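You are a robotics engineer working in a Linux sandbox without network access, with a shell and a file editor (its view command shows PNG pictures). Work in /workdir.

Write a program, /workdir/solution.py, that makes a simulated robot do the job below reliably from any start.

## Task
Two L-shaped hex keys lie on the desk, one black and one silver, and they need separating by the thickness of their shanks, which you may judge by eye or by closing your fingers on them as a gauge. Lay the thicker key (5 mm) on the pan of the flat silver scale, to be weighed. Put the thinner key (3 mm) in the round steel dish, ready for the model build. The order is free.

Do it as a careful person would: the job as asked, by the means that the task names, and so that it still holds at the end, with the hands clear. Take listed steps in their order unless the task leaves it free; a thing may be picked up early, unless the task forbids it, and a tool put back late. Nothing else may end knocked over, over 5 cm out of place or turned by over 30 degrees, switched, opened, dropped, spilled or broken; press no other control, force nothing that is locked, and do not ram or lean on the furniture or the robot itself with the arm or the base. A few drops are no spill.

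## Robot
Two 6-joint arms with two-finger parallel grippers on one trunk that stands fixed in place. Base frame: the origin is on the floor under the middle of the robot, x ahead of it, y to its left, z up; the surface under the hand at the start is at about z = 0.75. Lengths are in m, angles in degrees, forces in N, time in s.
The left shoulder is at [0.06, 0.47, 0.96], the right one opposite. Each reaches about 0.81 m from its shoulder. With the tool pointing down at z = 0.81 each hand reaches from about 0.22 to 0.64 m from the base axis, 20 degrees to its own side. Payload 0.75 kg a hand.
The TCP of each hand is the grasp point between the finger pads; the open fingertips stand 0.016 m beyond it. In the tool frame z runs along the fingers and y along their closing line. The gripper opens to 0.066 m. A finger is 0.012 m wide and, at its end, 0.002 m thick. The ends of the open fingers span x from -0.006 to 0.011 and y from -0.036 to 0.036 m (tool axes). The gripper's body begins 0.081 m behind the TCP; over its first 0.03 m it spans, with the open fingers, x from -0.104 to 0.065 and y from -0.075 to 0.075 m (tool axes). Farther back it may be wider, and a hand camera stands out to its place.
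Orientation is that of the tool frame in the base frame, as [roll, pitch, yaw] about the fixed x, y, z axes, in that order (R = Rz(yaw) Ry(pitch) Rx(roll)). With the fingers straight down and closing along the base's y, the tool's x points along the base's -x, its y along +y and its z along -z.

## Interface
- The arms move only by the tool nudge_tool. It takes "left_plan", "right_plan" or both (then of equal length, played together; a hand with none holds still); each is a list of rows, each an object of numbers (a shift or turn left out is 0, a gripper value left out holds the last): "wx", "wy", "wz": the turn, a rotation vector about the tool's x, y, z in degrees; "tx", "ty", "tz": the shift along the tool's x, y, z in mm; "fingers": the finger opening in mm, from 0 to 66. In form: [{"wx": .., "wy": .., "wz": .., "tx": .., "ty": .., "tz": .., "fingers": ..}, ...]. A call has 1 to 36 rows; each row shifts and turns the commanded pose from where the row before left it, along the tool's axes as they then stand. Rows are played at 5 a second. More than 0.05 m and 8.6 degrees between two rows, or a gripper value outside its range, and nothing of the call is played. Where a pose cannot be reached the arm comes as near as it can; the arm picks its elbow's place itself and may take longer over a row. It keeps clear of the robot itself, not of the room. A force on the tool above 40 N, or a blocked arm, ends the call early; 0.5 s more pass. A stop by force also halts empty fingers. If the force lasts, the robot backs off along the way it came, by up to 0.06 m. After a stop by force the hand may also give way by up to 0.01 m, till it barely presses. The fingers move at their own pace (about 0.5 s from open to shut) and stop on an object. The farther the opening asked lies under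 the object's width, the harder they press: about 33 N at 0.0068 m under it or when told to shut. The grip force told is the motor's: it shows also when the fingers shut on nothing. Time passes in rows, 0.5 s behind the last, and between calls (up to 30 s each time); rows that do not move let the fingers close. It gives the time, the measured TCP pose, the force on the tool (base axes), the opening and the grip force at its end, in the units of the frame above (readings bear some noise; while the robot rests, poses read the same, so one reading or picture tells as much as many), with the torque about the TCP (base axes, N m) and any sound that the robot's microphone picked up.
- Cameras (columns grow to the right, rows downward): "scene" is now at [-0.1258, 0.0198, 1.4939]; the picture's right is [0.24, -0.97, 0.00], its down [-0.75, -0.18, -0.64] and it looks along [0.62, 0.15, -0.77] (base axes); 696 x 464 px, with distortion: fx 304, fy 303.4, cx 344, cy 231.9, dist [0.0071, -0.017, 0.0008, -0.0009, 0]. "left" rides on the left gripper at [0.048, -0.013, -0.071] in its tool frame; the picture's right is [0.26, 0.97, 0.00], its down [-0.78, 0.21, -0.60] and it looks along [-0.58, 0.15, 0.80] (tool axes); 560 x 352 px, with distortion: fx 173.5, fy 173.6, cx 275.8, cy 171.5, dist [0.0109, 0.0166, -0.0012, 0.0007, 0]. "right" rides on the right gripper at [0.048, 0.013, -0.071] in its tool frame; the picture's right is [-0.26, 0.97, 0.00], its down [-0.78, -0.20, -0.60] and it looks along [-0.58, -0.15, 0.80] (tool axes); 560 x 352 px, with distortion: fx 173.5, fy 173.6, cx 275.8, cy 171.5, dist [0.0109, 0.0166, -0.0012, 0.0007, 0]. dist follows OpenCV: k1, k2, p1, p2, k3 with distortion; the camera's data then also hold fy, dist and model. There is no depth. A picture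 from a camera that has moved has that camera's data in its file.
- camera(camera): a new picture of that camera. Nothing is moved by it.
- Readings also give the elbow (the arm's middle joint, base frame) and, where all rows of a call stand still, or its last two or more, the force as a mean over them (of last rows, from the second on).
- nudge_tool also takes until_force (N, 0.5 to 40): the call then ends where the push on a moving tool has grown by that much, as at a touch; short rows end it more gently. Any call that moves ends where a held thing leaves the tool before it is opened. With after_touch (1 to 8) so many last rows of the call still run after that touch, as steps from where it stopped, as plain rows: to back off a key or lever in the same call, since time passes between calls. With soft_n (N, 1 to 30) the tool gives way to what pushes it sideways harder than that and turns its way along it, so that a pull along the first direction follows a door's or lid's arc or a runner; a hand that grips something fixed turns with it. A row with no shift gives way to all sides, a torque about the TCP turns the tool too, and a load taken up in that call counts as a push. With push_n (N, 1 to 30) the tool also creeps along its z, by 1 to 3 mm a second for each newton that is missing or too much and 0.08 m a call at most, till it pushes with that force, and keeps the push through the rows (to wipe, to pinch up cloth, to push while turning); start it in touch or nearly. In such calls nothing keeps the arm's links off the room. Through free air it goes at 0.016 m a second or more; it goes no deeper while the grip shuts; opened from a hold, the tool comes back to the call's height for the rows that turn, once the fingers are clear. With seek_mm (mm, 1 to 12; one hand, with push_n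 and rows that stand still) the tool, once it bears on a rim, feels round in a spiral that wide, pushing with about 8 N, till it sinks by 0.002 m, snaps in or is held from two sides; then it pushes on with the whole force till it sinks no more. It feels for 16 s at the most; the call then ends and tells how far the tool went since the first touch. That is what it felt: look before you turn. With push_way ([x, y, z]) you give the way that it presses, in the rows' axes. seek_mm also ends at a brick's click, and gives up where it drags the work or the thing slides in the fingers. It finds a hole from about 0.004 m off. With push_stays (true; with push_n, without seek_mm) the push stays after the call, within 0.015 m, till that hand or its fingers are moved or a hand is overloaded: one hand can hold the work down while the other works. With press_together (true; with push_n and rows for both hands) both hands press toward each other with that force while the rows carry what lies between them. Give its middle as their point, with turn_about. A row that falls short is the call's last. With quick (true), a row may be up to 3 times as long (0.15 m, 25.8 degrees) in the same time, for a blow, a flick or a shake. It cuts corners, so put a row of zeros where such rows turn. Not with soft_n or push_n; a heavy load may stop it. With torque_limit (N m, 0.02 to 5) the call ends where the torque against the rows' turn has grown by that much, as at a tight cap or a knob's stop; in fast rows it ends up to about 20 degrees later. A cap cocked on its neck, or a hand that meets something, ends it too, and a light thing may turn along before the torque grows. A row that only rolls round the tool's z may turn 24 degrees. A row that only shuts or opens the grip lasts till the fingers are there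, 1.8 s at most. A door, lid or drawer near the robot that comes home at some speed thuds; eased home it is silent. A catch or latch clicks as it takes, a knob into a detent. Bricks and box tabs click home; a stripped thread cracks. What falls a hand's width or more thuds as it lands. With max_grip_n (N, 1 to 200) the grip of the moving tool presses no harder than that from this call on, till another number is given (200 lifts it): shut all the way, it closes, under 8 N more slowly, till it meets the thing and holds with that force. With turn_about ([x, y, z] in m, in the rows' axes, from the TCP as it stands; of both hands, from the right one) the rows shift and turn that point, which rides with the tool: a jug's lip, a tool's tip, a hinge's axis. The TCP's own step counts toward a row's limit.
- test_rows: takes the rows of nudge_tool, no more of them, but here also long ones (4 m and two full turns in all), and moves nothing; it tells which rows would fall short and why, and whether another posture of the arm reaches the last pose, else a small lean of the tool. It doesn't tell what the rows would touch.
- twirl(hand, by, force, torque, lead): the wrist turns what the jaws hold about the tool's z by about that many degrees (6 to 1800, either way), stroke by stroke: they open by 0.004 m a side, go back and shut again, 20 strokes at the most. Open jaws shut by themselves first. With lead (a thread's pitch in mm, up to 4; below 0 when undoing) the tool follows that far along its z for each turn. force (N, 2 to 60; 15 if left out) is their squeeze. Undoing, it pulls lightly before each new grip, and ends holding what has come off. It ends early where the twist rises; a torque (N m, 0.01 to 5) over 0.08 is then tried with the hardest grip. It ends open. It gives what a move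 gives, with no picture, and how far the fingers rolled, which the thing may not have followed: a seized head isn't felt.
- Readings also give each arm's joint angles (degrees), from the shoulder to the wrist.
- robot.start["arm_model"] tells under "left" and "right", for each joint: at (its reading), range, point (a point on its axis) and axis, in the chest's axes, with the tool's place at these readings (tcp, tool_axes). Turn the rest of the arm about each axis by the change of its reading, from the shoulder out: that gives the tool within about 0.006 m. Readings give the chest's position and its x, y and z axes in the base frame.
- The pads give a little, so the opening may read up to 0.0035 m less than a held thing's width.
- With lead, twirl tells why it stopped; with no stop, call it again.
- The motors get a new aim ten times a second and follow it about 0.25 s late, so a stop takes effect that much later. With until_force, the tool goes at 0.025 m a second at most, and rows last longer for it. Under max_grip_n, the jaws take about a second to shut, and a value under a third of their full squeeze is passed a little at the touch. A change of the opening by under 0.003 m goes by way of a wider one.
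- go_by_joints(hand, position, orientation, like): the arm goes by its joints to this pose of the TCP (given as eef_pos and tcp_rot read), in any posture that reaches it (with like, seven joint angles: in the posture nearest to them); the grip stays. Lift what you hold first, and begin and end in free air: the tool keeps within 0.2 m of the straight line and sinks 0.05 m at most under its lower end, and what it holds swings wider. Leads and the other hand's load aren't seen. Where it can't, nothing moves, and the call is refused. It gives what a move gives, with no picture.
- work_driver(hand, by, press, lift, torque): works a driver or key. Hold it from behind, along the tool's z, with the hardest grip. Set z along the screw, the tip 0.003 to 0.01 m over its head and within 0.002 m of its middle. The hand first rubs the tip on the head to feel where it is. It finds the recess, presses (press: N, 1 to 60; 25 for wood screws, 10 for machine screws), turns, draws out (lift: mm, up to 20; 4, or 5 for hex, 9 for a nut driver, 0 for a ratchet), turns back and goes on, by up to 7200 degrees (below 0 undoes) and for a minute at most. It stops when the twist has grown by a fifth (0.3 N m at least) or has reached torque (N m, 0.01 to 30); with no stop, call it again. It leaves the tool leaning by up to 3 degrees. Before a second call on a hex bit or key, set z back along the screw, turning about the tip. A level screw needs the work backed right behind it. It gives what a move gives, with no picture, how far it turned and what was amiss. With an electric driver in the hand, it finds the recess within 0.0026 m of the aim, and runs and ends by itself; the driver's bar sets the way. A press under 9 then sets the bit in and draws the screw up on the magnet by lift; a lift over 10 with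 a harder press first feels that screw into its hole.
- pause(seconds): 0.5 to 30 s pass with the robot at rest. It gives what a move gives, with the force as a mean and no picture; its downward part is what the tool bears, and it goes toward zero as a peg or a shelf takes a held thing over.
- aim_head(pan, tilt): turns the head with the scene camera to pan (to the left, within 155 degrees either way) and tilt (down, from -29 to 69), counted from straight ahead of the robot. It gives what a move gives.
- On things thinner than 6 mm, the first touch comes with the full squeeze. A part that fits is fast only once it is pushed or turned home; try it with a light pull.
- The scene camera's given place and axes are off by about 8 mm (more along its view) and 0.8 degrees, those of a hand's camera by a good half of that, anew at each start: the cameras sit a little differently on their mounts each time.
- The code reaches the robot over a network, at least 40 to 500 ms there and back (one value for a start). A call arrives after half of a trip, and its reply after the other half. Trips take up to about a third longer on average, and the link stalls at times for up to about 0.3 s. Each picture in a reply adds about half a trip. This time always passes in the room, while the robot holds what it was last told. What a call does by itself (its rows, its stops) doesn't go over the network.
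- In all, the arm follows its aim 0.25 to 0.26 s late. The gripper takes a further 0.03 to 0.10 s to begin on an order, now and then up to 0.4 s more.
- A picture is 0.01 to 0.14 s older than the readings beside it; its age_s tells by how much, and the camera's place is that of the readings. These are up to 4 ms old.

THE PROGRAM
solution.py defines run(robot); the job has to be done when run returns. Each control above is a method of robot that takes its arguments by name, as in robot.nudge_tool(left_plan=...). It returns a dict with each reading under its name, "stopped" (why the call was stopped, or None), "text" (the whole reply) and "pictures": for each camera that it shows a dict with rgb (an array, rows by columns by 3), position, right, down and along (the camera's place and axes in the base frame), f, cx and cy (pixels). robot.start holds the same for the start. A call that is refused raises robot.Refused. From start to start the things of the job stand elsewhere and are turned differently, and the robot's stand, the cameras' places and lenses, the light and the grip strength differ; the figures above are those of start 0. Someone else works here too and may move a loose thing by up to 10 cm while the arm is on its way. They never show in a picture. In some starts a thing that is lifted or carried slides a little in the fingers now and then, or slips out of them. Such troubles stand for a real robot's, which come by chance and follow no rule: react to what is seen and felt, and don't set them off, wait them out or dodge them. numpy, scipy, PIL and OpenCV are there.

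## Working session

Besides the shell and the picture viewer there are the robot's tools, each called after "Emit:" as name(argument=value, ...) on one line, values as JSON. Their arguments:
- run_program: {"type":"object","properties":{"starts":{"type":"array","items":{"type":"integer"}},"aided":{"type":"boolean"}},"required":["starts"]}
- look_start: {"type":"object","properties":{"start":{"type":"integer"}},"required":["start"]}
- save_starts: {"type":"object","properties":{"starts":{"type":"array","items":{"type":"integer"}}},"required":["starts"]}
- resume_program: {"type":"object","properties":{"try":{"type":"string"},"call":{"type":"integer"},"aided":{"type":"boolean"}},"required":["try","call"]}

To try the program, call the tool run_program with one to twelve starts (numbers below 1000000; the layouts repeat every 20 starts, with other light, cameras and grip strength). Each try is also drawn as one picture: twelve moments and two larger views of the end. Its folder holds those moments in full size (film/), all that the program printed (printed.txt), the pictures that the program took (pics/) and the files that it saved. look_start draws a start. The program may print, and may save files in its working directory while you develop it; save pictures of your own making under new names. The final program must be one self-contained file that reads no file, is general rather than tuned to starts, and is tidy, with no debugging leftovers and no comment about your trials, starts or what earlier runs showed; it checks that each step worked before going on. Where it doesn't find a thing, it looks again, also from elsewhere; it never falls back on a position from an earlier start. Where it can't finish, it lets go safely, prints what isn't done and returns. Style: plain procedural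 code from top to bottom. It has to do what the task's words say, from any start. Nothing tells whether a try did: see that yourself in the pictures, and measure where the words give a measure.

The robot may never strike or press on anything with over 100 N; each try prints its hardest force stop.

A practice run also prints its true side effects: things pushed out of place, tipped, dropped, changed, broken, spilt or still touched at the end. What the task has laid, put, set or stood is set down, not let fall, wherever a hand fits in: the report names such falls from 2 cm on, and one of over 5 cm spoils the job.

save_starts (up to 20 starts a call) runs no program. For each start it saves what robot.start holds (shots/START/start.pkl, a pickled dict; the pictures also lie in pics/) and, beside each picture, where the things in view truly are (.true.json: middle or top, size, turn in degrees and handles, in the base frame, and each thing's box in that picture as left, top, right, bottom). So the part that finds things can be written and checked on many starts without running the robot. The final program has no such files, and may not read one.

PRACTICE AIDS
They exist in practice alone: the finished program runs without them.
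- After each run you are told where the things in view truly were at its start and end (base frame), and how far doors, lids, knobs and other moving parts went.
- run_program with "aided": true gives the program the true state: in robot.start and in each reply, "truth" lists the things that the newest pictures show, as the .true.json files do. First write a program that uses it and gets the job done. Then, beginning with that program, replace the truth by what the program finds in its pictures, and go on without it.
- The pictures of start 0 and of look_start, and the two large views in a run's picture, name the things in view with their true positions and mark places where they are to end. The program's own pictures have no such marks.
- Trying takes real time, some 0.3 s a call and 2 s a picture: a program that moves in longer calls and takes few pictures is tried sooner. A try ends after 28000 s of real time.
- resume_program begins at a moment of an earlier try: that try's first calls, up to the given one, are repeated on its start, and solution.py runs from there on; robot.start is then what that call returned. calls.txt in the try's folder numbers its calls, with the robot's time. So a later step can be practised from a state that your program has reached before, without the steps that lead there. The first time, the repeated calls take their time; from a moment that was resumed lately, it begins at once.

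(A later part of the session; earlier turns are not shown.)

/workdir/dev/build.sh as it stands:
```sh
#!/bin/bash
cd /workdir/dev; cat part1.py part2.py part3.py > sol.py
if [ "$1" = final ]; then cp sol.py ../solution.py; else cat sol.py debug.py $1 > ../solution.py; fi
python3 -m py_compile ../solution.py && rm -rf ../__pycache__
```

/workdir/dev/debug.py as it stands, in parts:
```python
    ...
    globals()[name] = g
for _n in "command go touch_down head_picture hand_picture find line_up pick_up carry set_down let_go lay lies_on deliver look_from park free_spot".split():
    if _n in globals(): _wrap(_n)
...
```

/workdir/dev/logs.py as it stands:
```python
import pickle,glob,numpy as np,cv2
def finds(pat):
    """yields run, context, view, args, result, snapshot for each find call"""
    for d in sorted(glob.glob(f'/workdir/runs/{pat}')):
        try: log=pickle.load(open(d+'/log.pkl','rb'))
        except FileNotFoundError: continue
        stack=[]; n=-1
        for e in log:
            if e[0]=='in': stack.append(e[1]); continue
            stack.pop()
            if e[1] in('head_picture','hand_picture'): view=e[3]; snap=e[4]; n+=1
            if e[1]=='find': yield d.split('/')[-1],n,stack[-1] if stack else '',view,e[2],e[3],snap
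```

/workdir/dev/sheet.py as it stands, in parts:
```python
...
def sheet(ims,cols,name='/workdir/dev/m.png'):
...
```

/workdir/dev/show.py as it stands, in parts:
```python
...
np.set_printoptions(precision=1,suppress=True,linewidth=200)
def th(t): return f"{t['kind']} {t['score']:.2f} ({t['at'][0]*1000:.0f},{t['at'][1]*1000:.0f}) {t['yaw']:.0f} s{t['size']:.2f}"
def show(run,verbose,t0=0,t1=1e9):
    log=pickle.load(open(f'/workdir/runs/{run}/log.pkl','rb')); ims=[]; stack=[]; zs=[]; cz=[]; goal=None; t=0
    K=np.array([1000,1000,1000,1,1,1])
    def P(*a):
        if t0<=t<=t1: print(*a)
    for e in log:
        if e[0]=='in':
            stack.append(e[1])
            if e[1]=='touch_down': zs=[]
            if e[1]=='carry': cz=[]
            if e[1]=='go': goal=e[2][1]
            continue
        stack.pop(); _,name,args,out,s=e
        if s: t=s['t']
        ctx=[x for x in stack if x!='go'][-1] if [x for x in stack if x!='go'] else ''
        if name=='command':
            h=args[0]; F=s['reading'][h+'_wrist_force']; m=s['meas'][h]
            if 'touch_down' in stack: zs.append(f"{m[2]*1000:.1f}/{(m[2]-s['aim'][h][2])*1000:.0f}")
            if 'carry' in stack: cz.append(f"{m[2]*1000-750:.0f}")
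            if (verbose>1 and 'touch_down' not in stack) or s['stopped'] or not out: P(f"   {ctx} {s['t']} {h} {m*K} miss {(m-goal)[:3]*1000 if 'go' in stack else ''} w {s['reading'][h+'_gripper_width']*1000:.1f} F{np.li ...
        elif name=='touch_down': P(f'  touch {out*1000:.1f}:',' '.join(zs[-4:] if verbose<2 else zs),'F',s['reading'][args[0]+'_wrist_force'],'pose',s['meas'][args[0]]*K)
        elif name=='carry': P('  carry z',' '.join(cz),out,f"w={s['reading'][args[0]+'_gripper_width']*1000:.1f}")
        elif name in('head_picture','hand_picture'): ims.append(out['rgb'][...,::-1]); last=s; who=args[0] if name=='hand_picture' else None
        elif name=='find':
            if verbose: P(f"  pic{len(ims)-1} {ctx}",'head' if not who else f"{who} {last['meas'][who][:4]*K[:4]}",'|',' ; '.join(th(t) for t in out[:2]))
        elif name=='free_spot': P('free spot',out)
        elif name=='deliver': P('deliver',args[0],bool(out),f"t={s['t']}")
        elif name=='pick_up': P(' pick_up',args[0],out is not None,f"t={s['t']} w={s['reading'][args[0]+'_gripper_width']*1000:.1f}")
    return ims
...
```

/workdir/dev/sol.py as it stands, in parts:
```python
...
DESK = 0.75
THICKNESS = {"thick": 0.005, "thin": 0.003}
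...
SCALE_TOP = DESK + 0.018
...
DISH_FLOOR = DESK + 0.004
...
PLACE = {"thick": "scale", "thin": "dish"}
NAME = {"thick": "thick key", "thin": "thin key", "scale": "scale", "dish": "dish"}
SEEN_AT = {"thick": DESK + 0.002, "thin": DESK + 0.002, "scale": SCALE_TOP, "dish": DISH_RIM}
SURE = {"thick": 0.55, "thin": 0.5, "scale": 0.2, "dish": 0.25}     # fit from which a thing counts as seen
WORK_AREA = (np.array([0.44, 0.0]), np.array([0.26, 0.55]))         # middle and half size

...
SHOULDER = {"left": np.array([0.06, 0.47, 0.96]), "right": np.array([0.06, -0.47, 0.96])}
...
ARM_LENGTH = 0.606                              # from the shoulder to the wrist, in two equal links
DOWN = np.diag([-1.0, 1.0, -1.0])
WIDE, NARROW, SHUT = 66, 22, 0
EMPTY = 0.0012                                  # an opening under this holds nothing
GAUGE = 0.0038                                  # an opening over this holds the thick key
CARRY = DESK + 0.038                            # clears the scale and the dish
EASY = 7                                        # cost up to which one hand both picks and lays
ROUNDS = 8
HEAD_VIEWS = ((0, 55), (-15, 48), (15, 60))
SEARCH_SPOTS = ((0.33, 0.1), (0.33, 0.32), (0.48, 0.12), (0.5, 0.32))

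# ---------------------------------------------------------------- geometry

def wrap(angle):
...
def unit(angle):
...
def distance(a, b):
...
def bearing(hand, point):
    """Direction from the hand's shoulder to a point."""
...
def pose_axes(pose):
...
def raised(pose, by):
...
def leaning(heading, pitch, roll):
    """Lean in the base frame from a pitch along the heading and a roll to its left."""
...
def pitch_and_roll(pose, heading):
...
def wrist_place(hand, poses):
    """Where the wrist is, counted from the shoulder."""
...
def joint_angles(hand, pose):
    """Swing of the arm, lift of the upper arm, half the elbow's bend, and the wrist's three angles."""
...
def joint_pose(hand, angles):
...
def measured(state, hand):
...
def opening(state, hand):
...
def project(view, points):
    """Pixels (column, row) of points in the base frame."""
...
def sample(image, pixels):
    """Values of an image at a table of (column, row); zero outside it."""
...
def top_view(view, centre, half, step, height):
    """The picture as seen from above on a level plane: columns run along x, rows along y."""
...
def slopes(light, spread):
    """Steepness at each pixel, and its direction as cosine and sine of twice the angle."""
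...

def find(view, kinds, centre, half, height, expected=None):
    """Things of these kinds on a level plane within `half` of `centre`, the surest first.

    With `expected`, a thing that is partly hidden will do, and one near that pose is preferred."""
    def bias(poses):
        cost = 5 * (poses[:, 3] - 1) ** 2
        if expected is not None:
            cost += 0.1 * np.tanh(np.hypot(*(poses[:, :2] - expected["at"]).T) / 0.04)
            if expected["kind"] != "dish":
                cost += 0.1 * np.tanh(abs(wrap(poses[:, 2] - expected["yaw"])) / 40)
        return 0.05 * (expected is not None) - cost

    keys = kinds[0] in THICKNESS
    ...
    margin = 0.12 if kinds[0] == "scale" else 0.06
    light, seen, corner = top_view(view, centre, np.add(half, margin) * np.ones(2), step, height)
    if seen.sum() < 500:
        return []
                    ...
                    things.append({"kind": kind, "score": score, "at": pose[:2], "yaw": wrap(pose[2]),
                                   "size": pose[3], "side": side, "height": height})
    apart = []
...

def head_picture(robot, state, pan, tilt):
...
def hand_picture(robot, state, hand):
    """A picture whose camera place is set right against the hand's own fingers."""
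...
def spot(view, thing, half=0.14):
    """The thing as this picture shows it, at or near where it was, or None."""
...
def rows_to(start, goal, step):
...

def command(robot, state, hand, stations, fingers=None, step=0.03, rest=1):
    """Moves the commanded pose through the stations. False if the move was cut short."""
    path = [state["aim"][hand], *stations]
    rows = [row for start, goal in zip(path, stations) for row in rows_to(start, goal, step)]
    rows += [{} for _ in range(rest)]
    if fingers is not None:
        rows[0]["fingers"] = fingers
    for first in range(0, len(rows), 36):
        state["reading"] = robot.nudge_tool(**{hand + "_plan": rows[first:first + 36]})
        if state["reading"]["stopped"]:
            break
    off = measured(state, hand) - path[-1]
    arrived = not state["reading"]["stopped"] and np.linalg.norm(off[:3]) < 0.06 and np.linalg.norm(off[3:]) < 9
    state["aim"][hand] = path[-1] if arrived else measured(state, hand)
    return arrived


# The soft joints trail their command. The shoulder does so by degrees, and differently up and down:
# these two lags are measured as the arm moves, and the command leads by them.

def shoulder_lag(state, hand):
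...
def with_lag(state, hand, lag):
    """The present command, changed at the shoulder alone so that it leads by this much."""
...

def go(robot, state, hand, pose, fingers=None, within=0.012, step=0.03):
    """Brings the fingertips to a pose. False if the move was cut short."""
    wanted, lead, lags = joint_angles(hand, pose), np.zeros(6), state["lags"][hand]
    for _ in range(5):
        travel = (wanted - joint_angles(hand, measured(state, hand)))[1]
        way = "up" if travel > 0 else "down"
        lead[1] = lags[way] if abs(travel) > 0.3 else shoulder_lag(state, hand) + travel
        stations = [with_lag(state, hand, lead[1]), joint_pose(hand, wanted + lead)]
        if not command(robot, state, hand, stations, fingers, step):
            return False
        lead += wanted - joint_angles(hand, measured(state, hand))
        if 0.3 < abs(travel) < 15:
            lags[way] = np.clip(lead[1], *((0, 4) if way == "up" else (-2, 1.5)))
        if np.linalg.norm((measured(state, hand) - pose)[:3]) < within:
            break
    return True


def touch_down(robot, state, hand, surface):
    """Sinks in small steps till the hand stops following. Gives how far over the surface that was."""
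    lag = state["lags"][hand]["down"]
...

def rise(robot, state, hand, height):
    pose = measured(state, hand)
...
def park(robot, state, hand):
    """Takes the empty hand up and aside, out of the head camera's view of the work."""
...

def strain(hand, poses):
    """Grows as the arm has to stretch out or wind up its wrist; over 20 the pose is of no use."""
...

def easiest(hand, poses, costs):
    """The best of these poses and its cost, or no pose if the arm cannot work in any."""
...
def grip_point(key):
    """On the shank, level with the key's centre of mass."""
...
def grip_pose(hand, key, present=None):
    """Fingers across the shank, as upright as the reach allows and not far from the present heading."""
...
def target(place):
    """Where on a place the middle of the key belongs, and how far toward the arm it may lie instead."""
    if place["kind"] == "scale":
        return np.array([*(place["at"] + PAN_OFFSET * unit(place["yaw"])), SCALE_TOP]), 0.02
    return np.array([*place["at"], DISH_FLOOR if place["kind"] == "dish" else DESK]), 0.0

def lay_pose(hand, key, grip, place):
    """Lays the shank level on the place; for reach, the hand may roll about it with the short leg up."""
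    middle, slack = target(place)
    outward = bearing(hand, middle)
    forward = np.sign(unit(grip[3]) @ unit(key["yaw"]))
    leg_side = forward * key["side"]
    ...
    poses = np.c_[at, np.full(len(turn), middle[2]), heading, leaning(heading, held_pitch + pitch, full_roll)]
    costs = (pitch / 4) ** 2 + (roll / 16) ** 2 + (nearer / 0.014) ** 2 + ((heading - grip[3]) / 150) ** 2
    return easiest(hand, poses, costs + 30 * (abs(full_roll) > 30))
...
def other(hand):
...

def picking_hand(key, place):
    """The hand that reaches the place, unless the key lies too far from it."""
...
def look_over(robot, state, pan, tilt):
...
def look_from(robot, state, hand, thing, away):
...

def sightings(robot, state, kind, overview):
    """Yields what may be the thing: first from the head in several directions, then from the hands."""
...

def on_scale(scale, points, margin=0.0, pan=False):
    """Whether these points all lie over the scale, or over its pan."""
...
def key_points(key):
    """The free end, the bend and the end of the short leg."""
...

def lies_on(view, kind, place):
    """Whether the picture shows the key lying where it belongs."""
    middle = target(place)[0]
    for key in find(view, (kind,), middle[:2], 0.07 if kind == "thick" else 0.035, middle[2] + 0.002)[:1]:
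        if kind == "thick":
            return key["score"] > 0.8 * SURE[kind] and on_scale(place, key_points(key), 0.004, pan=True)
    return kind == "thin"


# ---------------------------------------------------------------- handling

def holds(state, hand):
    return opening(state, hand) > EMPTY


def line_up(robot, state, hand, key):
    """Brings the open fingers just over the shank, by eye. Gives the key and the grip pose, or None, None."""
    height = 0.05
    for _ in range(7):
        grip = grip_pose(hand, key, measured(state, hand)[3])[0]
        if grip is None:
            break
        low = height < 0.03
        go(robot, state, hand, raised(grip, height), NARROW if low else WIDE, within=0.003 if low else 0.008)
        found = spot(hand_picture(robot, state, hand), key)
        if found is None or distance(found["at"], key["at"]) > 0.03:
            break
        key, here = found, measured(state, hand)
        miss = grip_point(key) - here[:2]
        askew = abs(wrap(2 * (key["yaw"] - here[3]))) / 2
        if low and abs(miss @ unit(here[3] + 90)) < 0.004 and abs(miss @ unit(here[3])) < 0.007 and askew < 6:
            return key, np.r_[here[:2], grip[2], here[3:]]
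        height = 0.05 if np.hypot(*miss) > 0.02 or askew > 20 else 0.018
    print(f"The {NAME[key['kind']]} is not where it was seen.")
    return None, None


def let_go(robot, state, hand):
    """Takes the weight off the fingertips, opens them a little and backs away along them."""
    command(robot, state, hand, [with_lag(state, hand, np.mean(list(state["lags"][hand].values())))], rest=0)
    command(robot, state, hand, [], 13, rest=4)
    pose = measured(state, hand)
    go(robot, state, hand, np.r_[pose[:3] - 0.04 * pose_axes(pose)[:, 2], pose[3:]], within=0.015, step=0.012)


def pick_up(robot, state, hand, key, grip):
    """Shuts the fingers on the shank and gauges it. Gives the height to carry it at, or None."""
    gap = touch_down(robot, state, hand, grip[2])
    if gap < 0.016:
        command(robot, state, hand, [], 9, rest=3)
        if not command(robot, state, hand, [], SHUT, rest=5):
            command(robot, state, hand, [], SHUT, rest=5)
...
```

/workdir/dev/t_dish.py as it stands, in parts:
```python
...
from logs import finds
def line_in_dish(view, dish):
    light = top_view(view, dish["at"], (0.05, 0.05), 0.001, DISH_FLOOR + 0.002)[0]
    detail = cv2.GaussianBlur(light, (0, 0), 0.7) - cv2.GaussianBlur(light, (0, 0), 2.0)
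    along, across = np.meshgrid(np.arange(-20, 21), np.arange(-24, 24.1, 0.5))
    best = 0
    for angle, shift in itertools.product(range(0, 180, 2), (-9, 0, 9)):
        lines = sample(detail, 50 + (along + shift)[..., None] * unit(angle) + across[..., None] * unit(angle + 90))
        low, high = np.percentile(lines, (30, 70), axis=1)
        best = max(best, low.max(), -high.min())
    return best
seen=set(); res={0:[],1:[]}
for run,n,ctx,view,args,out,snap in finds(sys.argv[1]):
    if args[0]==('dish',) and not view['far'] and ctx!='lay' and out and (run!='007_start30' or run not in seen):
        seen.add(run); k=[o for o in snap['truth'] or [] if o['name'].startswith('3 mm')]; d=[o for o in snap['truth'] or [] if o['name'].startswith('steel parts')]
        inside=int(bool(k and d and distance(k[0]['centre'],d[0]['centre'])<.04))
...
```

```bash
cd /workdir/dev; cp part3.py part3_v2.py; python3 - <<'E'
def sub(s,a,b):
    assert s.count(a)==1,(s.count(a),a); return s.replace(a,b)
def block(s,start,end,new):
    i=s.index(start); j=s.index(end,i) if end else len(s); return s[:i]+new+s[j:]
p=open('part2.py').read()
p=sub(p,'''"size": pose[3], "side": side, "height": height})''','''"side": side, "height": height, "far": view["far"]})''')
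p=sub(p,'''def find(view, kinds,''','''def line_in_dish(view, dish):
    """Contrast of the clearest long straight line on the floor of the dish."""
    light = top_view(view, dish["at"], (0.05, 0.05), 0.001, DISH_FLOOR + 0.002)[0]
    detail = cv2.GaussianBlur(light, (0, 0), 0.7) - cv2.GaussianBlur(light, (0, 0), 2.0)
    along, across = np.meshgrid(np.arange(-20, 21), np.arange(-24, 24.1, 0.5))
    best = 0
    for angle, shift in itertools.product(range(0, 180, 2), (-9, 0, 9)):
        lines = sample(detail, 50 + (along + shift)[..., None] * unit(angle) + across[..., None] * unit(angle + 90))
        low, high = np.percentile(lines, (30, 70), axis=1)
        best = max(best, low.max(), -high.min())
    return best


def find(view, kinds,''')
open('part2.py','w').write(p)

p=open('part1.py').read()
p=sub(p,'ROUNDS = 8','ROUNDS = 12')
p=sub(p,'''WORK_AREA =''','''LINE = 0.02                                     # contrast from which a line in the dish is the key
WORK_AREA =''')
p=sub(p,'''DOWN = np.diag''','''PLATFORM = 0.232                                # the gripper's body has to stay ahead of this x
DOWN = np.diag''')
open('part1.py','w').write(p)

s=open('part3.py').read()
s=block(s,'def command(','# The soft joints','')
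s=sub(s,'''def go(robot''','''def command(robot, state, hand, stations, fingers=None, step=0.03, rest=1):
    """Moves the commanded pose through the stations. False if the move was cut short."""
    path = [state["aim"][hand], *stations]
    rows = [row for start, goal in zip(path, stations) for row in rows_to(start, goal, step)]
    rows += [{} for _ in range(rest)]
    if fingers is not None:
        rows[0]["fingers"] = fingers
    for first in range(0, len(rows), 36):
        reading = state["reading"] = robot.nudge_tool(**{hand + "_plan": rows[first:first + 36]})
        if reading["stopped"] or "out of reach" in reading["text"]:
            state["aim"][hand] = measured(state, hand)
            if not reading["stopped"]:
                way = "up" if joint_angles(hand, path[-1])[1] > joint_angles(hand, path[0])[1] else "down"
                state["aim"][hand] = with_lag(state, hand, state["lags"][hand][way])
            return False
    state["aim"][hand] = path[-1]
    return True


def go(robot''')
s=block(s,'def go(robot','def touch_down','''def go(robot, state, hand, pose, fingers=None, within=0.012, step=0.03):
    """Brings the fingertips to a pose; gives up when stopped for the second time."""
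    wanted, lead, lags = joint_angles(hand, pose), np.zeros(6), state["lags"][hand]
    stops = 0
    for _ in range(5):
        travel = (wanted - joint_angles(hand, measured(state, hand)))[1]
        way = "up" if travel > 0 else "down"
        lead[1] = lags[way] if abs(travel) > 0.3 else shoulder_lag(state, hand) + travel
        stations = [with_lag(state, hand, lead[1]), joint_pose(hand, wanted + lead)]
        if command(robot, state, hand, stations, fingers, step):
            lead += wanted - joint_angles(hand, measured(state, hand))
            if 0.3 < abs(travel) < 15:
                lags[way] = np.clip(lead[1], *((0, 4) if way == "up" else (-2.5, 1.5)))
        else:
            stops += 1
        if stops > 1 or np.linalg.norm((measured(state, hand) - pose)[:3]) < within:
            break


''')
s=sub(s,'''def rise(robot''','''def ease_off(robot, state, hand):
    """Takes the weight off the fingertips without lifting them."""
    lags = state["lags"][hand]
    command(robot, state, hand, [with_lag(state, hand, 0.6 * lags["down"] + 0.4 * lags["up"])], rest=0)


def rise(robot''')
s=block(s,'def strain(','def easiest','''def platform_gap(poses):
    """How much nearer to the robot's platform the hand could come."""
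    x, _, z, heading, lean_x, _ = poses.T
    return x - 0.1 * np.radians(lean_x) - 0.022 * abs(unit(heading)[1]) + 0.4 * (z - DESK) - PLATFORM


def strain(hand, poses):
    """Grows as the arm stretches out, winds up its wrist or nears the platform; over 20 a pose is of no use."""
    span = np.linalg.norm(wrist_place(hand, poses), axis=1)
    winding = abs(poses[:, 3] - bearing(hand, poses.T))
    gap = platform_gap(poses)
    effort = (np.maximum(span - 0.56, 0) / 0.018) ** 2 + (winding / 200) ** 2 + (np.minimum(gap - 0.01, 0) / 0.007) ** 2
    return effort + 30 * ((span > 0.592) | (winding > 150) | (gap < 0))


''')
s=sub(s,'SCALE_TOP]), 0.02','SCALE_TOP]), 0.016')
s=sub(s,'(nearer / 0.014)','(nearer / 0.012)')
s=block(s,'def picking_hand','# ------','''def picking_hand(key, layer):
    """The hand that is to lay the key, unless the key lies too far from it."""
    return layer if grip_pose(layer, key)[1] < max(EASY, grip_pose(other(layer), key)[1]) else other(layer)


''')
s=block(s,'def sightings(','def on_scale','''def candidates(state, view, kind, centre, half):
    """What may be the thing in this picture; a key on the scale is measured at that height."""
    things = find(view, tuple(THICKNESS) if kind in THICKNESS else (kind,), centre, half, SEEN_AT[kind])
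    for thing in things:
        if thing["kind"] == kind and thing["score"] > 0.7 * SURE[kind]:
            if kind in THICKNESS and "scale" in state and on_scale(state["scale"], grip_point(thing)):
                thing["height"] = SCALE_TOP + 0.002
                thing = spot(view, thing, 0.03) or thing
            yield thing, view


def sightings(robot, state, kind, overview):
    """Yields what may be the thing, with its picture: from the head in several directions, then from the hands."""
    doubtful = []
    for direction in HEAD_VIEWS:
        view = overview if direction == HEAD_VIEWS[0] else look_over(robot, state, *direction)
        seen = list(candidates(state, view, kind, *WORK_AREA))
        yield from (pair for pair in seen[:2] if pair[0]["score"] > 1.1 * SURE[kind])
        doubtful += seen
    yield from sorted(doubtful, key=lambda pair: -pair[0]["score"])[:5]
    for hand, (x, y) in itertools.product(SHOULDER, SEARCH_SPOTS):
        area = {"at": np.array([x, y * np.sign(SHOULDER[hand][1])]), "height": DESK}
        view = look_from(robot, state, hand, area, 0.22)
        yield from itertools.islice(candidates(state, view, kind, area["at"], 0.2), 1)


def locate(robot, state, kind, overview, hand_for):
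    """Finds a thing and confirms it from close by. Gives it, its picture, the hand, and the first sighting."""
    checked = []
    for guess, view in sightings(robot, state, kind, overview):
        if kind == "scale" and guess["score"] > SURE[kind]:
            return guess, view, hand_for(guess), guess
        if all(distance(guess["at"], earlier["at"]) > 0.03 for earlier in checked):
            checked.append(guess)
            hand = hand_for(guess)
            for away in (0.12, 0.22):
                view = look_from(robot, state, hand, guess, away)
                thing = spot(view, guess)
                if thing:
                    return thing, view, hand, guess
    print(f"The {NAME[kind]} is not to be seen.")
    return None, None, None, None


def free_spot(overview, giver):
    """A bare patch of the desk where one hand can leave a key for the other, or None."""
    step = 0.003
    light, seen, corner = top_view(overview, *WORK_AREA, step, DESK)
    steep = slopes(cv2.GaussianBlur(light, (0, 0), 1.0), 1.0)[0]
    bare = (steep < 0.025) & (light > np.percentile(light, 75) - 0.45) & (seen > 0)
    room = cv2.distanceTransform(np.pad(bare.astype(np.uint8), 1), cv2.DIST_L2, 5)[1:-1, 1:-1] * step
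    rows, columns = np.nonzero(room > 0.045)
    if len(rows) == 0:
        return None
    spots = corner + step * np.c_[columns, rows]
    giving, taking = (np.hypot(*(spots - SHOULDER[hand][:2]).T) for hand in (giver, other(giver)))
    cost = np.maximum(np.maximum(giving - 0.04, taking), 0.54) - 2 * np.minimum(room[rows, columns], 0.075)
    return {"kind": "desk", "at": spots[np.argmin(cost + np.maximum(PLATFORM + 0.08 - spots[:, 0], 0))], "far": True}


''')
s=block(s,'def lies_on','# ------','''def lies_on(view, kind, place):
    """Whether the picture shows the key lying where it belongs."""
    if place["kind"] == "dish":
        return line_in_dish(view, place) > LINE
    keys = find(view, (kind,), target(place)[0][:2], 0.07, SCALE_TOP + 0.002)
    return bool(keys) and keys[0]["score"] > 0.8 * SURE[kind] and on_scale(place, key_points(keys[0]), pan=True)


''')
s=sub(s,'def on_scale(scale, points, margin=0.0, pan=False):','def on_scale(scale, points, pan=False):')
s=sub(s,'np.add(half, margin)','half')
s=block(s,'def holds(',None,'''def holds(state, hand):
    return EMPTY < opening(state, hand) < 0.008


def line_up(robot, state, hand, key):
    """Brings the open fingers just over the shank, by eye. Gives the key and the grip pose, or None, None."""
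    height = 0.05
    for _ in range(7):
        grip = grip_pose(hand, key, measured(state, hand)[3])[0]
        if grip is None:
            break
        low = height < 0.03
        go(robot, state, hand, raised(grip, height), NARROW if low else WIDE, within=0.003 if low else 0.008)
        found = spot(hand_picture(robot, state, hand), key)
        if found is None or distance(found["at"], key["at"]) > 0.025:
            break
        key, here = found, measured(state, hand)
        miss = grip_point(key) - here[:2]
        askew = abs(wrap(2 * (key["yaw"] - here[3]))) / 2
        if low and abs(miss @ unit(here[3] + 90)) < 0.004 and abs(miss @ unit(here[3])) < 0.007 and askew < 6:
            return key, np.r_[here[:2], grip[2], here[3:]]
        height = 0.05 if np.hypot(*miss) > 0.02 or askew > 20 else 0.018
    print(f"The fingers could not be lined up with the {NAME[key['kind']]}; looking again.")
    return None, None


def let_go(robot, state, hand):
    """Opens the resting fingers a little and backs away along them."""
    ease_off(robot, state, hand)
    command(robot, state, hand, [], 13, rest=4)
    pose = measured(state, hand)
    go(robot, state, hand, np.r_[pose[:3] - 0.04 * pose_axes(pose)[:, 2], pose[3:]], within=0.015, step=0.012)


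def pick_up(robot, state, hand, key, grip):
    """Shuts the fingers on the shank and gauges it. Gives the height to carry it at, or None."""
    gap = touch_down(robot, state, hand, grip[2])
    if gap < 0.016:
        resting = raised(state["aim"][hand], 0.002)
        ease_off(robot, state, hand)
        command(robot, state, hand, [], 9, rest=3)
        command(robot, state, hand, [resting])
        if not command(robot, state, hand, [], SHUT, rest=5):
            command(robot, state, hand, [], SHUT, rest=5)
        if holds(state, hand) and (opening(state, hand) > GAUGE) == (key["kind"] == "thick"):
            print(f"The fingers gauge {1000 * opening(state, hand):.1f} mm: this is the {NAME[key['kind']]}.")
            return CARRY + np.clip(gap, -0.008, 0.008)
    print(f"No good grip on the {NAME[key['kind']]}.")
    let_go(robot, state, hand)
    return None


def carry(robot, state, hand, pose, height):
    """Lifts the key and takes it low over the desk to above a pose, its shank level. False if it is lost."""
    start, goal = (np.r_[p[:2], height, p[3], pitch_and_roll(p, p[3])] for p in (measured(state, hand), pose))
    count = int(max(distance(start, goal) / 0.06, abs(goal[3] - start[3]) / 35)) + 1
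    for station in np.linspace(start, goal, count + 1):
        station[4:] = leaning(*station[3:])
        wrist = wrist_place(hand, station)
        station[:3] -= wrist * max(1 - 0.592 / np.linalg.norm(wrist), 0)
        station[0] -= min(platform_gap(station), 0)
        go(robot, state, hand, station, within=0.008, step=0.015)
        if not holds(state, hand):
            print("The key slipped from the fingers.")
            return False
    return True


def set_down(robot, state, hand, pose):
    """Lowers the key till it rests and lets go. False if it meets something at the wrong height."""
    go(robot, state, hand, raised(pose, 0.018), within=0.004)
    if holds(state, hand) and abs(touch_down(robot, state, hand, pose[2])) > 0.014 and holds(state, hand):
        return False
    let_go(robot, state, hand)
    return True


def lay(robot, state, hand, key, grip, height, place, offset):
    """Carries the key over the place, looks whether that has moved, and sets it down. False if it did not."""
    for _ in range(3):
        pose = lay_pose(hand, key, grip, place, offset)[0]
        if pose is None or not carry(robot, state, hand, pose, height):
            return False
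        found = None
        if place["kind"] != "desk":
            view = head_picture(robot, state, *HEAD_VIEWS[0]) if place["far"] else hand_picture(robot, state, hand)
            found = spot(view, place)
        shift, place = (found or place)["at"] - place["at"], found or place
        if np.hypot(*shift) < 0.015:
            return set_down(robot, state, hand, pose + [*shift, 0, 0, 0, 0])
    return False


def deliver(robot, state, kind):
    """True if the key lies on its place. If not, one go at taking it there, or to the arm that can."""
    overview = look_over(robot, state, *HEAD_VIEWS[0])
    place, view, layer, _ = locate(robot, state, PLACE[kind], overview, nearest_hand)
    if place is None:
        return False
    state[place["kind"]] = place
    if kind in state["handled"] and lies_on(view, kind, place):
        return True

    key, _, hand, first_seen = locate(robot, state, kind, overview, lambda seen: picking_hand(seen, layer))
    if key is None:
        return False
    if hand == layer and picking_hand(key, layer) != layer:
        hand = other(layer)
        key = spot(look_from(robot, state, hand, key, 0.12), key) or key
    goal = place if hand == layer else free_spot(overview, hand)
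    key, grip = line_up(robot, state, hand, key)
    if goal is None or key is None:
        return False

    # Head and hand place the key a little differently; the same then holds for a goal that the head saw.
    offset = (key["at"] - first_seen["at"]) * (goal["far"] and first_seen["far"])
    if np.hypot(*offset) > 0.05 or lay_pose(hand, key, grip, goal, offset)[0] is None:
        return False
    height = pick_up(robot, state, hand, key, grip)
    if height is not None:
        state["handled"].add(kind)
        laid = lay(robot, state, hand, key, grip, height, goal, offset)
        if not laid and holds(state, hand) and carry(robot, state, hand, grip, height):
            put_away(robot, state, hand)
    return False


def put_away(robot, state, hand):
    """Sets a held key down where the hand is."""
    if holds(state, hand):
        touch_down(robot, state, hand, DESK)
        let_go(robot, state, hand)


def run(robot):
    state = {"reading": robot.start, "handled": set()}
    state["aim"] = {hand: measured(state, hand) for hand in SHOULDER}
    state["lags"] = {hand: {"up": 1.6, "down": -0.4} for hand in SHOULDER}
    state["mount"] = {hand: (np.zeros(3), 0.3) for hand in SHOULDER}
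    waiting = list(THICKNESS)
    try:
        for _ in range(ROUNDS):
            waiting = [kind for kind in waiting if not deliver(robot, state, kind)]
    except robot.Refused as refusal:
        print(f"The robot refused a call: {refusal}")
    for hand in SHOULDER:
        put_away(robot, state, hand)
        park(robot, state, hand)
    for kind in THICKNESS:
        print(f"{'Not done' if kind in waiting else 'Done'}: the {NAME[kind]} to the {NAME[PLACE[kind]]}.")
''')
s=sub(s,'def lay_pose(hand, key, grip, place):','def lay_pose(hand, key, grip, place, offset):')
s=sub(s,'''    outward = bearing(hand, middle)
    forward''','''    middle[:2] += offset
    outward = bearing(hand, middle)
    forward''')
open('part3.py','w').write(s)
s=open('show.py').read()
s=s.replace(" s{t['size']:.2f}","")
s=s.replace("        elif name=='free_spot': P('free spot',out)","        elif name=='free_spot': P('free spot',out and out['at']*1000)\n        elif name=='line_in_dish': P(f'  line {out:.4f}')")
open('show.py','w').write(s)
s=open('debug.py').read().replace('free_spot"','free_spot line_in_dish"'); open('debug.py','w').write(s)
E
./build.sh; python3 - <<'E'
import sys; sys.path.insert(0,'/workdir/dev')
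from sol import *
from logs import finds
from sheet import sheet
ims=[]; seen=set()
for run,n,ctx,view,args,out,snap in finds('00[67]_*'):
    if args[0]==('scale',) and view['far']:
        t=out[0]; k=find(view,('thick',),target(t)[0][:2],0.07,SCALE_TOP+.002)
        print(run[4:],n,f"{k[0]['score']:.2f}" if k else '-',lies_on(view,'thick',t),end=' | ')
        if run not in seen:
            seen.add(run); im=view['rgb'][...,::-1].copy()
            for h,c in(('left',(0,0,255)),('right',(0,255,0))):
                f=free_spot(view,h); 
                if f: cv2.circle(im,tuple(map(int,project(view,np.r_[f['at'],DESK]))),5,c,2)
            ims.append(im[120:340,170:530])
sheet(ims,3)
E
```

```text
start2 0 - False | start2 10 - False | start2 17 0.83 True | start5 0 - False | start5 10 - False | start5 17 0.80 True | start7 0 - False | start7 10 - False | start7 17 0.79 False | start7 20 0.79 False | start21 0 - False | start21 11 - False | start21 18 - False | start21 23 - False | start21 30 0.75 True | start24 0 - False | start24 9 - False | start24 18 0.84 True | start30 0 0.27 False | start30 17 0.77 True | start33 0 - False | start33 15 0.80 True | start36 0 - False | start36 13 0.69 True | start38 0 - False | start38 13 0.80 True | 
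```

View /workdir/dev/m.png

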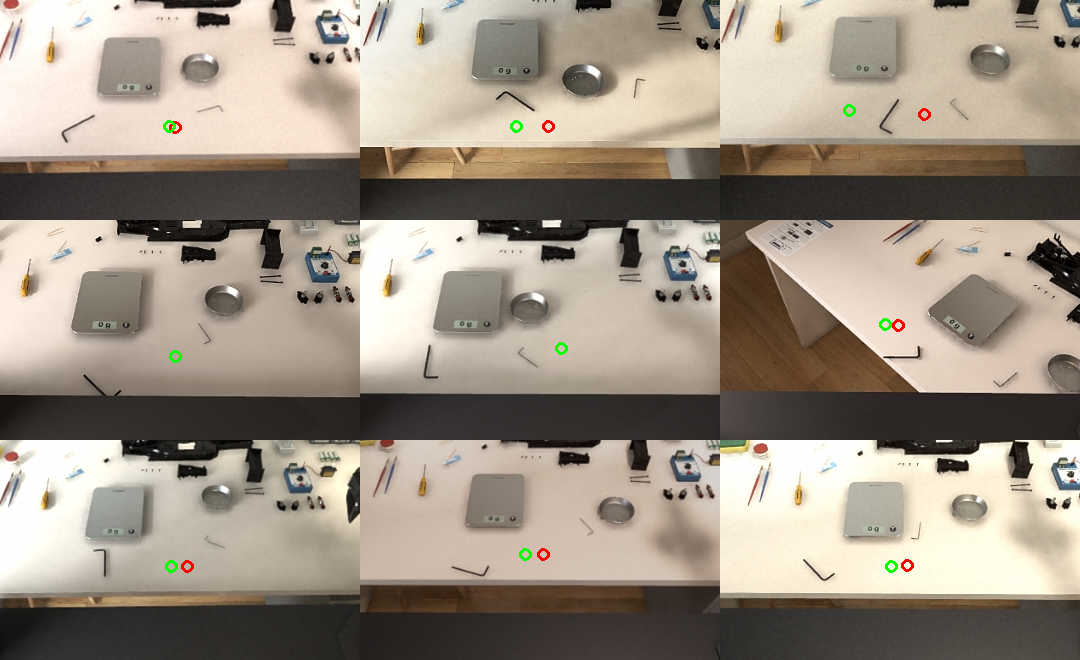

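```bash
cd /workdir/dev; ls; ls ..; cat part1.py
```

```text
build.sh
collect.py
data.py
debug.py
extra.py
fing.pkl
fing.py
fing2.py
logs.py
m.png
m0.png
m1.png
m2.png
m24.png
part1.py
part2.py
part3.py
part3_v1.py
part3_v2.py
probe.py
see.py
sheet.py
show.py
sol.py
t_dish.py
t_find.py
t_mask.py
t_scale.py
truth.py
dev
pics
runs
shots
solution.py
start0
"""Sort two hex keys by the thickness of their shanks: thick one on the scale, thin one in the dish."""
import itertools

import cv2
import numpy as np
from scipy.spatial.transform import Rotation

# The things (m).
DESK = 0.75
THICKNESS = {"thick": 0.005, "thin": 0.003}
LENGTH = {"thick": 0.090, "thin": 0.061}        # shank, from its free end to the bend
LEG = 0.35                                      # short leg, as a share of the shank
SCALE_TOP = DESK + 0.018
SCALE_HALF = (0.11, 0.085)
PAN_HALF = (0.073, 0.07)
PAN_OFFSET = 0.018                              # from the scale's middle, away from its display
DISH_RIM = DESK + 0.021
DISH_FLOOR = DESK + 0.004
DISH_RADIUS = 0.051
PLACE = {"thick": "scale", "thin": "dish"}
NAME = {"thick": "thick key", "thin": "thin key", "scale": "scale", "dish": "dish"}
SEEN_AT = {"thick": DESK + 0.002, "thin": DESK + 0.002, "scale": SCALE_TOP, "dish": DISH_RIM}
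SURE = {"thick": 0.55, "thin": 0.5, "scale": 0.2, "dish": 0.25}     # fit from which a thing counts as seen
LINE = 0.02                                     # contrast from which a line in the dish is the key
WORK_AREA = (np.array([0.44, 0.0]), np.array([0.26, 0.55]))         # middle and half size

# The robot (m, degrees; finger openings in mm).
SHOULDER = {"left": np.array([0.06, 0.47, 0.96]), "right": np.array([0.06, -0.47, 0.96])}
TIP = 0.016                                     # from the TCP to the fingertips
PINCH = np.array([0.0027, 0, TIP])              # between the fingertips, in the tool frame
HAND_LENGTH = 0.216                             # from the wrist to the fingertips
ARM_LENGTH = 0.606                              # from the shoulder to the wrist, in two equal links
PLATFORM = 0.232                                # the gripper's body has to stay ahead of this x
DOWN = np.diag([-1.0, 1.0, -1.0])
WIDE, NARROW, SHUT = 66, 22, 0
EMPTY = 0.0012                                  # an opening under this holds nothing
GAUGE = 0.0038                                  # an opening over this holds the thick key
CARRY = DESK + 0.038                            # clears the scale and the dish
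EASY = 7                                        # cost up to which one hand both picks and lays
ROUNDS = 12
HEAD_VIEWS = ((0, 55), (-15, 48), (15, 60))
SEARCH_SPOTS = ((0.33, 0.1), (0.33, 0.32), (0.48, 0.12), (0.5, 0.32))


# ---------------------------------------------------------------- geometry

def wrap(angle):
    return (angle + 180.0) % 360.0 - 180.0


def unit(angle):
    return np.array([np.cos(np.radians(angle)), np.sin(np.radians(angle))])


def distance(a, b):
    return float(np.hypot(a[0] - b[0], a[1] - b[1]))


def bearing(hand, point):
    """Direction from the hand's shoulder to a point."""
    return np.degrees(np.arctan2(point[1] - SHOULDER[hand][1], point[0] - SHOULDER[hand][0]))


# A pose is [x, y, z, heading, lean x, lean y]: the place between the fingertips, the way that the
# side without the camera faces, and the degrees by which the fingers point off straight down.

def pose_axes(pose):
    lean = Rotation.from_rotvec([pose[5], -pose[4], 0], degrees=True)
    return (lean * Rotation.from_euler("z", pose[3], degrees=True)).as_matrix() @ DOWN


def raised(pose, by):
    return pose + [0, 0, by, 0, 0, 0]


def leaning(heading, pitch, roll):
    """Lean in the base frame from a pitch along the heading and a roll to its left."""
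    return (pitch * unit(heading) + roll * unit(heading + 90)).T


def pitch_and_roll(pose, heading):
    return pose[4:] @ unit(heading), pose[4:] @ unit(heading + 90)


def wrist_place(hand, poses):
    """Where the wrist is, counted from the shoulder."""
    lean = np.radians(poses[..., 4:])
    tilt = np.linalg.norm(lean, axis=-1, keepdims=True)
    fingers = np.concatenate([lean * np.sinc(tilt / np.pi), -np.cos(tilt)], axis=-1)
    return poses[..., :3] - HAND_LENGTH * fingers - SHOULDER[hand]


def joint_angles(hand, pose):
    """Swing of the arm, lift of the upper arm, half the elbow's bend, and the wrist's three angles."""
    x, y, z = wrist_place(hand, pose)
    stretch = min(np.linalg.norm([x, y, z]) / ARM_LENGTH, 1)
    swing, slope, bend = np.degrees([np.arctan2(y, x), np.arctan2(z, np.hypot(x, y)), np.arccos(stretch)])
    pitch, roll = pitch_and_roll(pose, swing)
    return np.array([swing, slope + bend, bend, pose[3] - swing, pitch - slope + bend, roll])


def joint_pose(hand, angles):
    swing, lift, bend, turn, pitch, roll = angles
    level, up = ARM_LENGTH * np.cos(np.radians(bend)) * unit(lift - bend)
    pose = np.r_[0, 0, 0, swing + turn, leaning(swing, pitch + lift - 2 * bend, roll)]
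    pose[:3] = np.r_[level * unit(swing), up] - wrist_place(hand, pose)
    return pose


def tool_pose(reading, hand):
    axes = Rotation.from_euler("xyz", reading[hand + "_tcp_rot"], degrees=True).as_matrix()
    return np.array(reading[hand + "_eef_pos"]), axes


def measured(state, hand):
    tcp, axes = tool_pose(state["reading"], hand)
    tip = tcp + axes @ PINCH
    lean = np.degrees(axes[:2, 2]) / np.sinc(np.arccos(min(-axes[2, 2], 1)) / np.pi)
    level = Rotation.from_rotvec([-lean[1], lean[0], 0], degrees=True).apply(-axes[:, 0])
    outward = bearing(hand, tip)
    return np.array([*tip, outward + wrap(np.degrees(np.arctan2(level[1], level[0])) - outward), *lean])


def opening(state, hand):
    return state["reading"][hand + "_gripper_width"]


# ---------------------------------------------------------------- pictures

def project(view, points):
    """Pixels (column, row) of points in the base frame."""
    ray = points - view["position"]
    depth = np.maximum(ray @ view["along"], 1e-3)
    x, y = ray @ view["right"] / depth, ray @ view["down"] / depth
    k1, k2, p1, p2, k3 = view["dist"]
    r2 = np.minimum(x * x + y * y, 5.0)
    gain = 1 + r2 * (k1 + r2 * (k2 + r2 * k3))
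    column = view["cx"] + view["f"] * (x * gain + 2 * p1 * x * y + p2 * (r2 + 2 * x * x))
    row = view["cy"] + view["fy"] * (y * gain + p1 * (r2 + 2 * y * y) + 2 * p2 * x * y)
    return np.clip(np.stack([column, row], -1), -5000, 5000).astype(np.float32)


def sample(image, pixels):
    """Values of an image at a table of (column, row); zero outside it."""
    parts = [cv2.remap(image, pixels[i:i + 30000].astype(np.float32), None, cv2.INTER_LINEAR)
             for i in range(0, len(pixels), 30000)]
    return np.concatenate(parts)


def brightness(view):
    return np.log(view["rgb"].astype(np.float32).mean(2) + 25)


def finger_edges(width, backs):
    """Front and inner edge of each finger at these distances behind its tip (tool frame)."""
    backs = np.asarray(backs)[:, None]
    for side in (-1, 1):
        front = [0.0073, side * (width / 2 + 0.0024), TIP] + backs * [0.2, side * 0.45, -1]
        inner = [-0.002, side * width / 2, TIP] + backs * [-0.42, side * 0.13, -1]
        yield side, front, inner


def mount_error(view, tcp, axes, width):
    """How far a hand camera sits from its given place (tool frame), from the open fingers' outline."""
    points, outward = [], []
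    for side, front, inner in finger_edges(width, np.linspace(0, 0.018, 10)):
        end = [[x, side * width / 2, TIP] for x in np.linspace(-0.001, 0.006, 5)]
        points += [*front[1:], *inner[1:], *end]
        outward += [[1, 0.3 * side, 0]] * 9 + [[-0.3, -side, 0]] * 9 + [[0, -side, 0]] * 5
    points, outward = np.array(points), np.array(outward) * 0.0007
    light = cv2.GaussianBlur(brightness(view), (0, 0), 0.8)
    best = np.zeros(3)
    for step, count in ((0.0012, 10), (0.0003, 5)):
        shifts = best + step * np.array(list(itertools.product(range(-count, count + 1), repeat=3)))
        outside, inside = (sample(light, project(view, tcp + (points + way - shifts[:, None]) @ axes.T))
                           for way in (outward, -outward))
        contrast = np.tanh((outside - inside) / 0.8).mean(1)
        best = shifts[np.argmax(contrast - 100 * (shifts ** 2).sum(1))]
    return best, contrast.max()


def past_fingers(view, tcp, axes, width):
    """Mask of the pixels that the fingers leave free."""
    free = np.ones(view["rgb"].shape[:2], np.uint8)
    for side, front, inner in finger_edges(width, [0, 0.025, 0.05]):
        flank = [[0.014, side * (width / 2 + y), z] for y, z in ((0.026, -0.025), (0.042, -0.04))]
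        root = [[x, side * (width / 2 + y), -0.065] for x, y in ((0.02, 0.045), (-0.04, 0.01))]
        outline = project(view, tcp + np.vstack([front[:2], flank, root, inner[::-1]]) @ axes.T)
        cv2.fillPoly(free, [outline.astype(np.int32)], 0)
    return cv2.erode(free, np.ones((5, 5), np.uint8))
```

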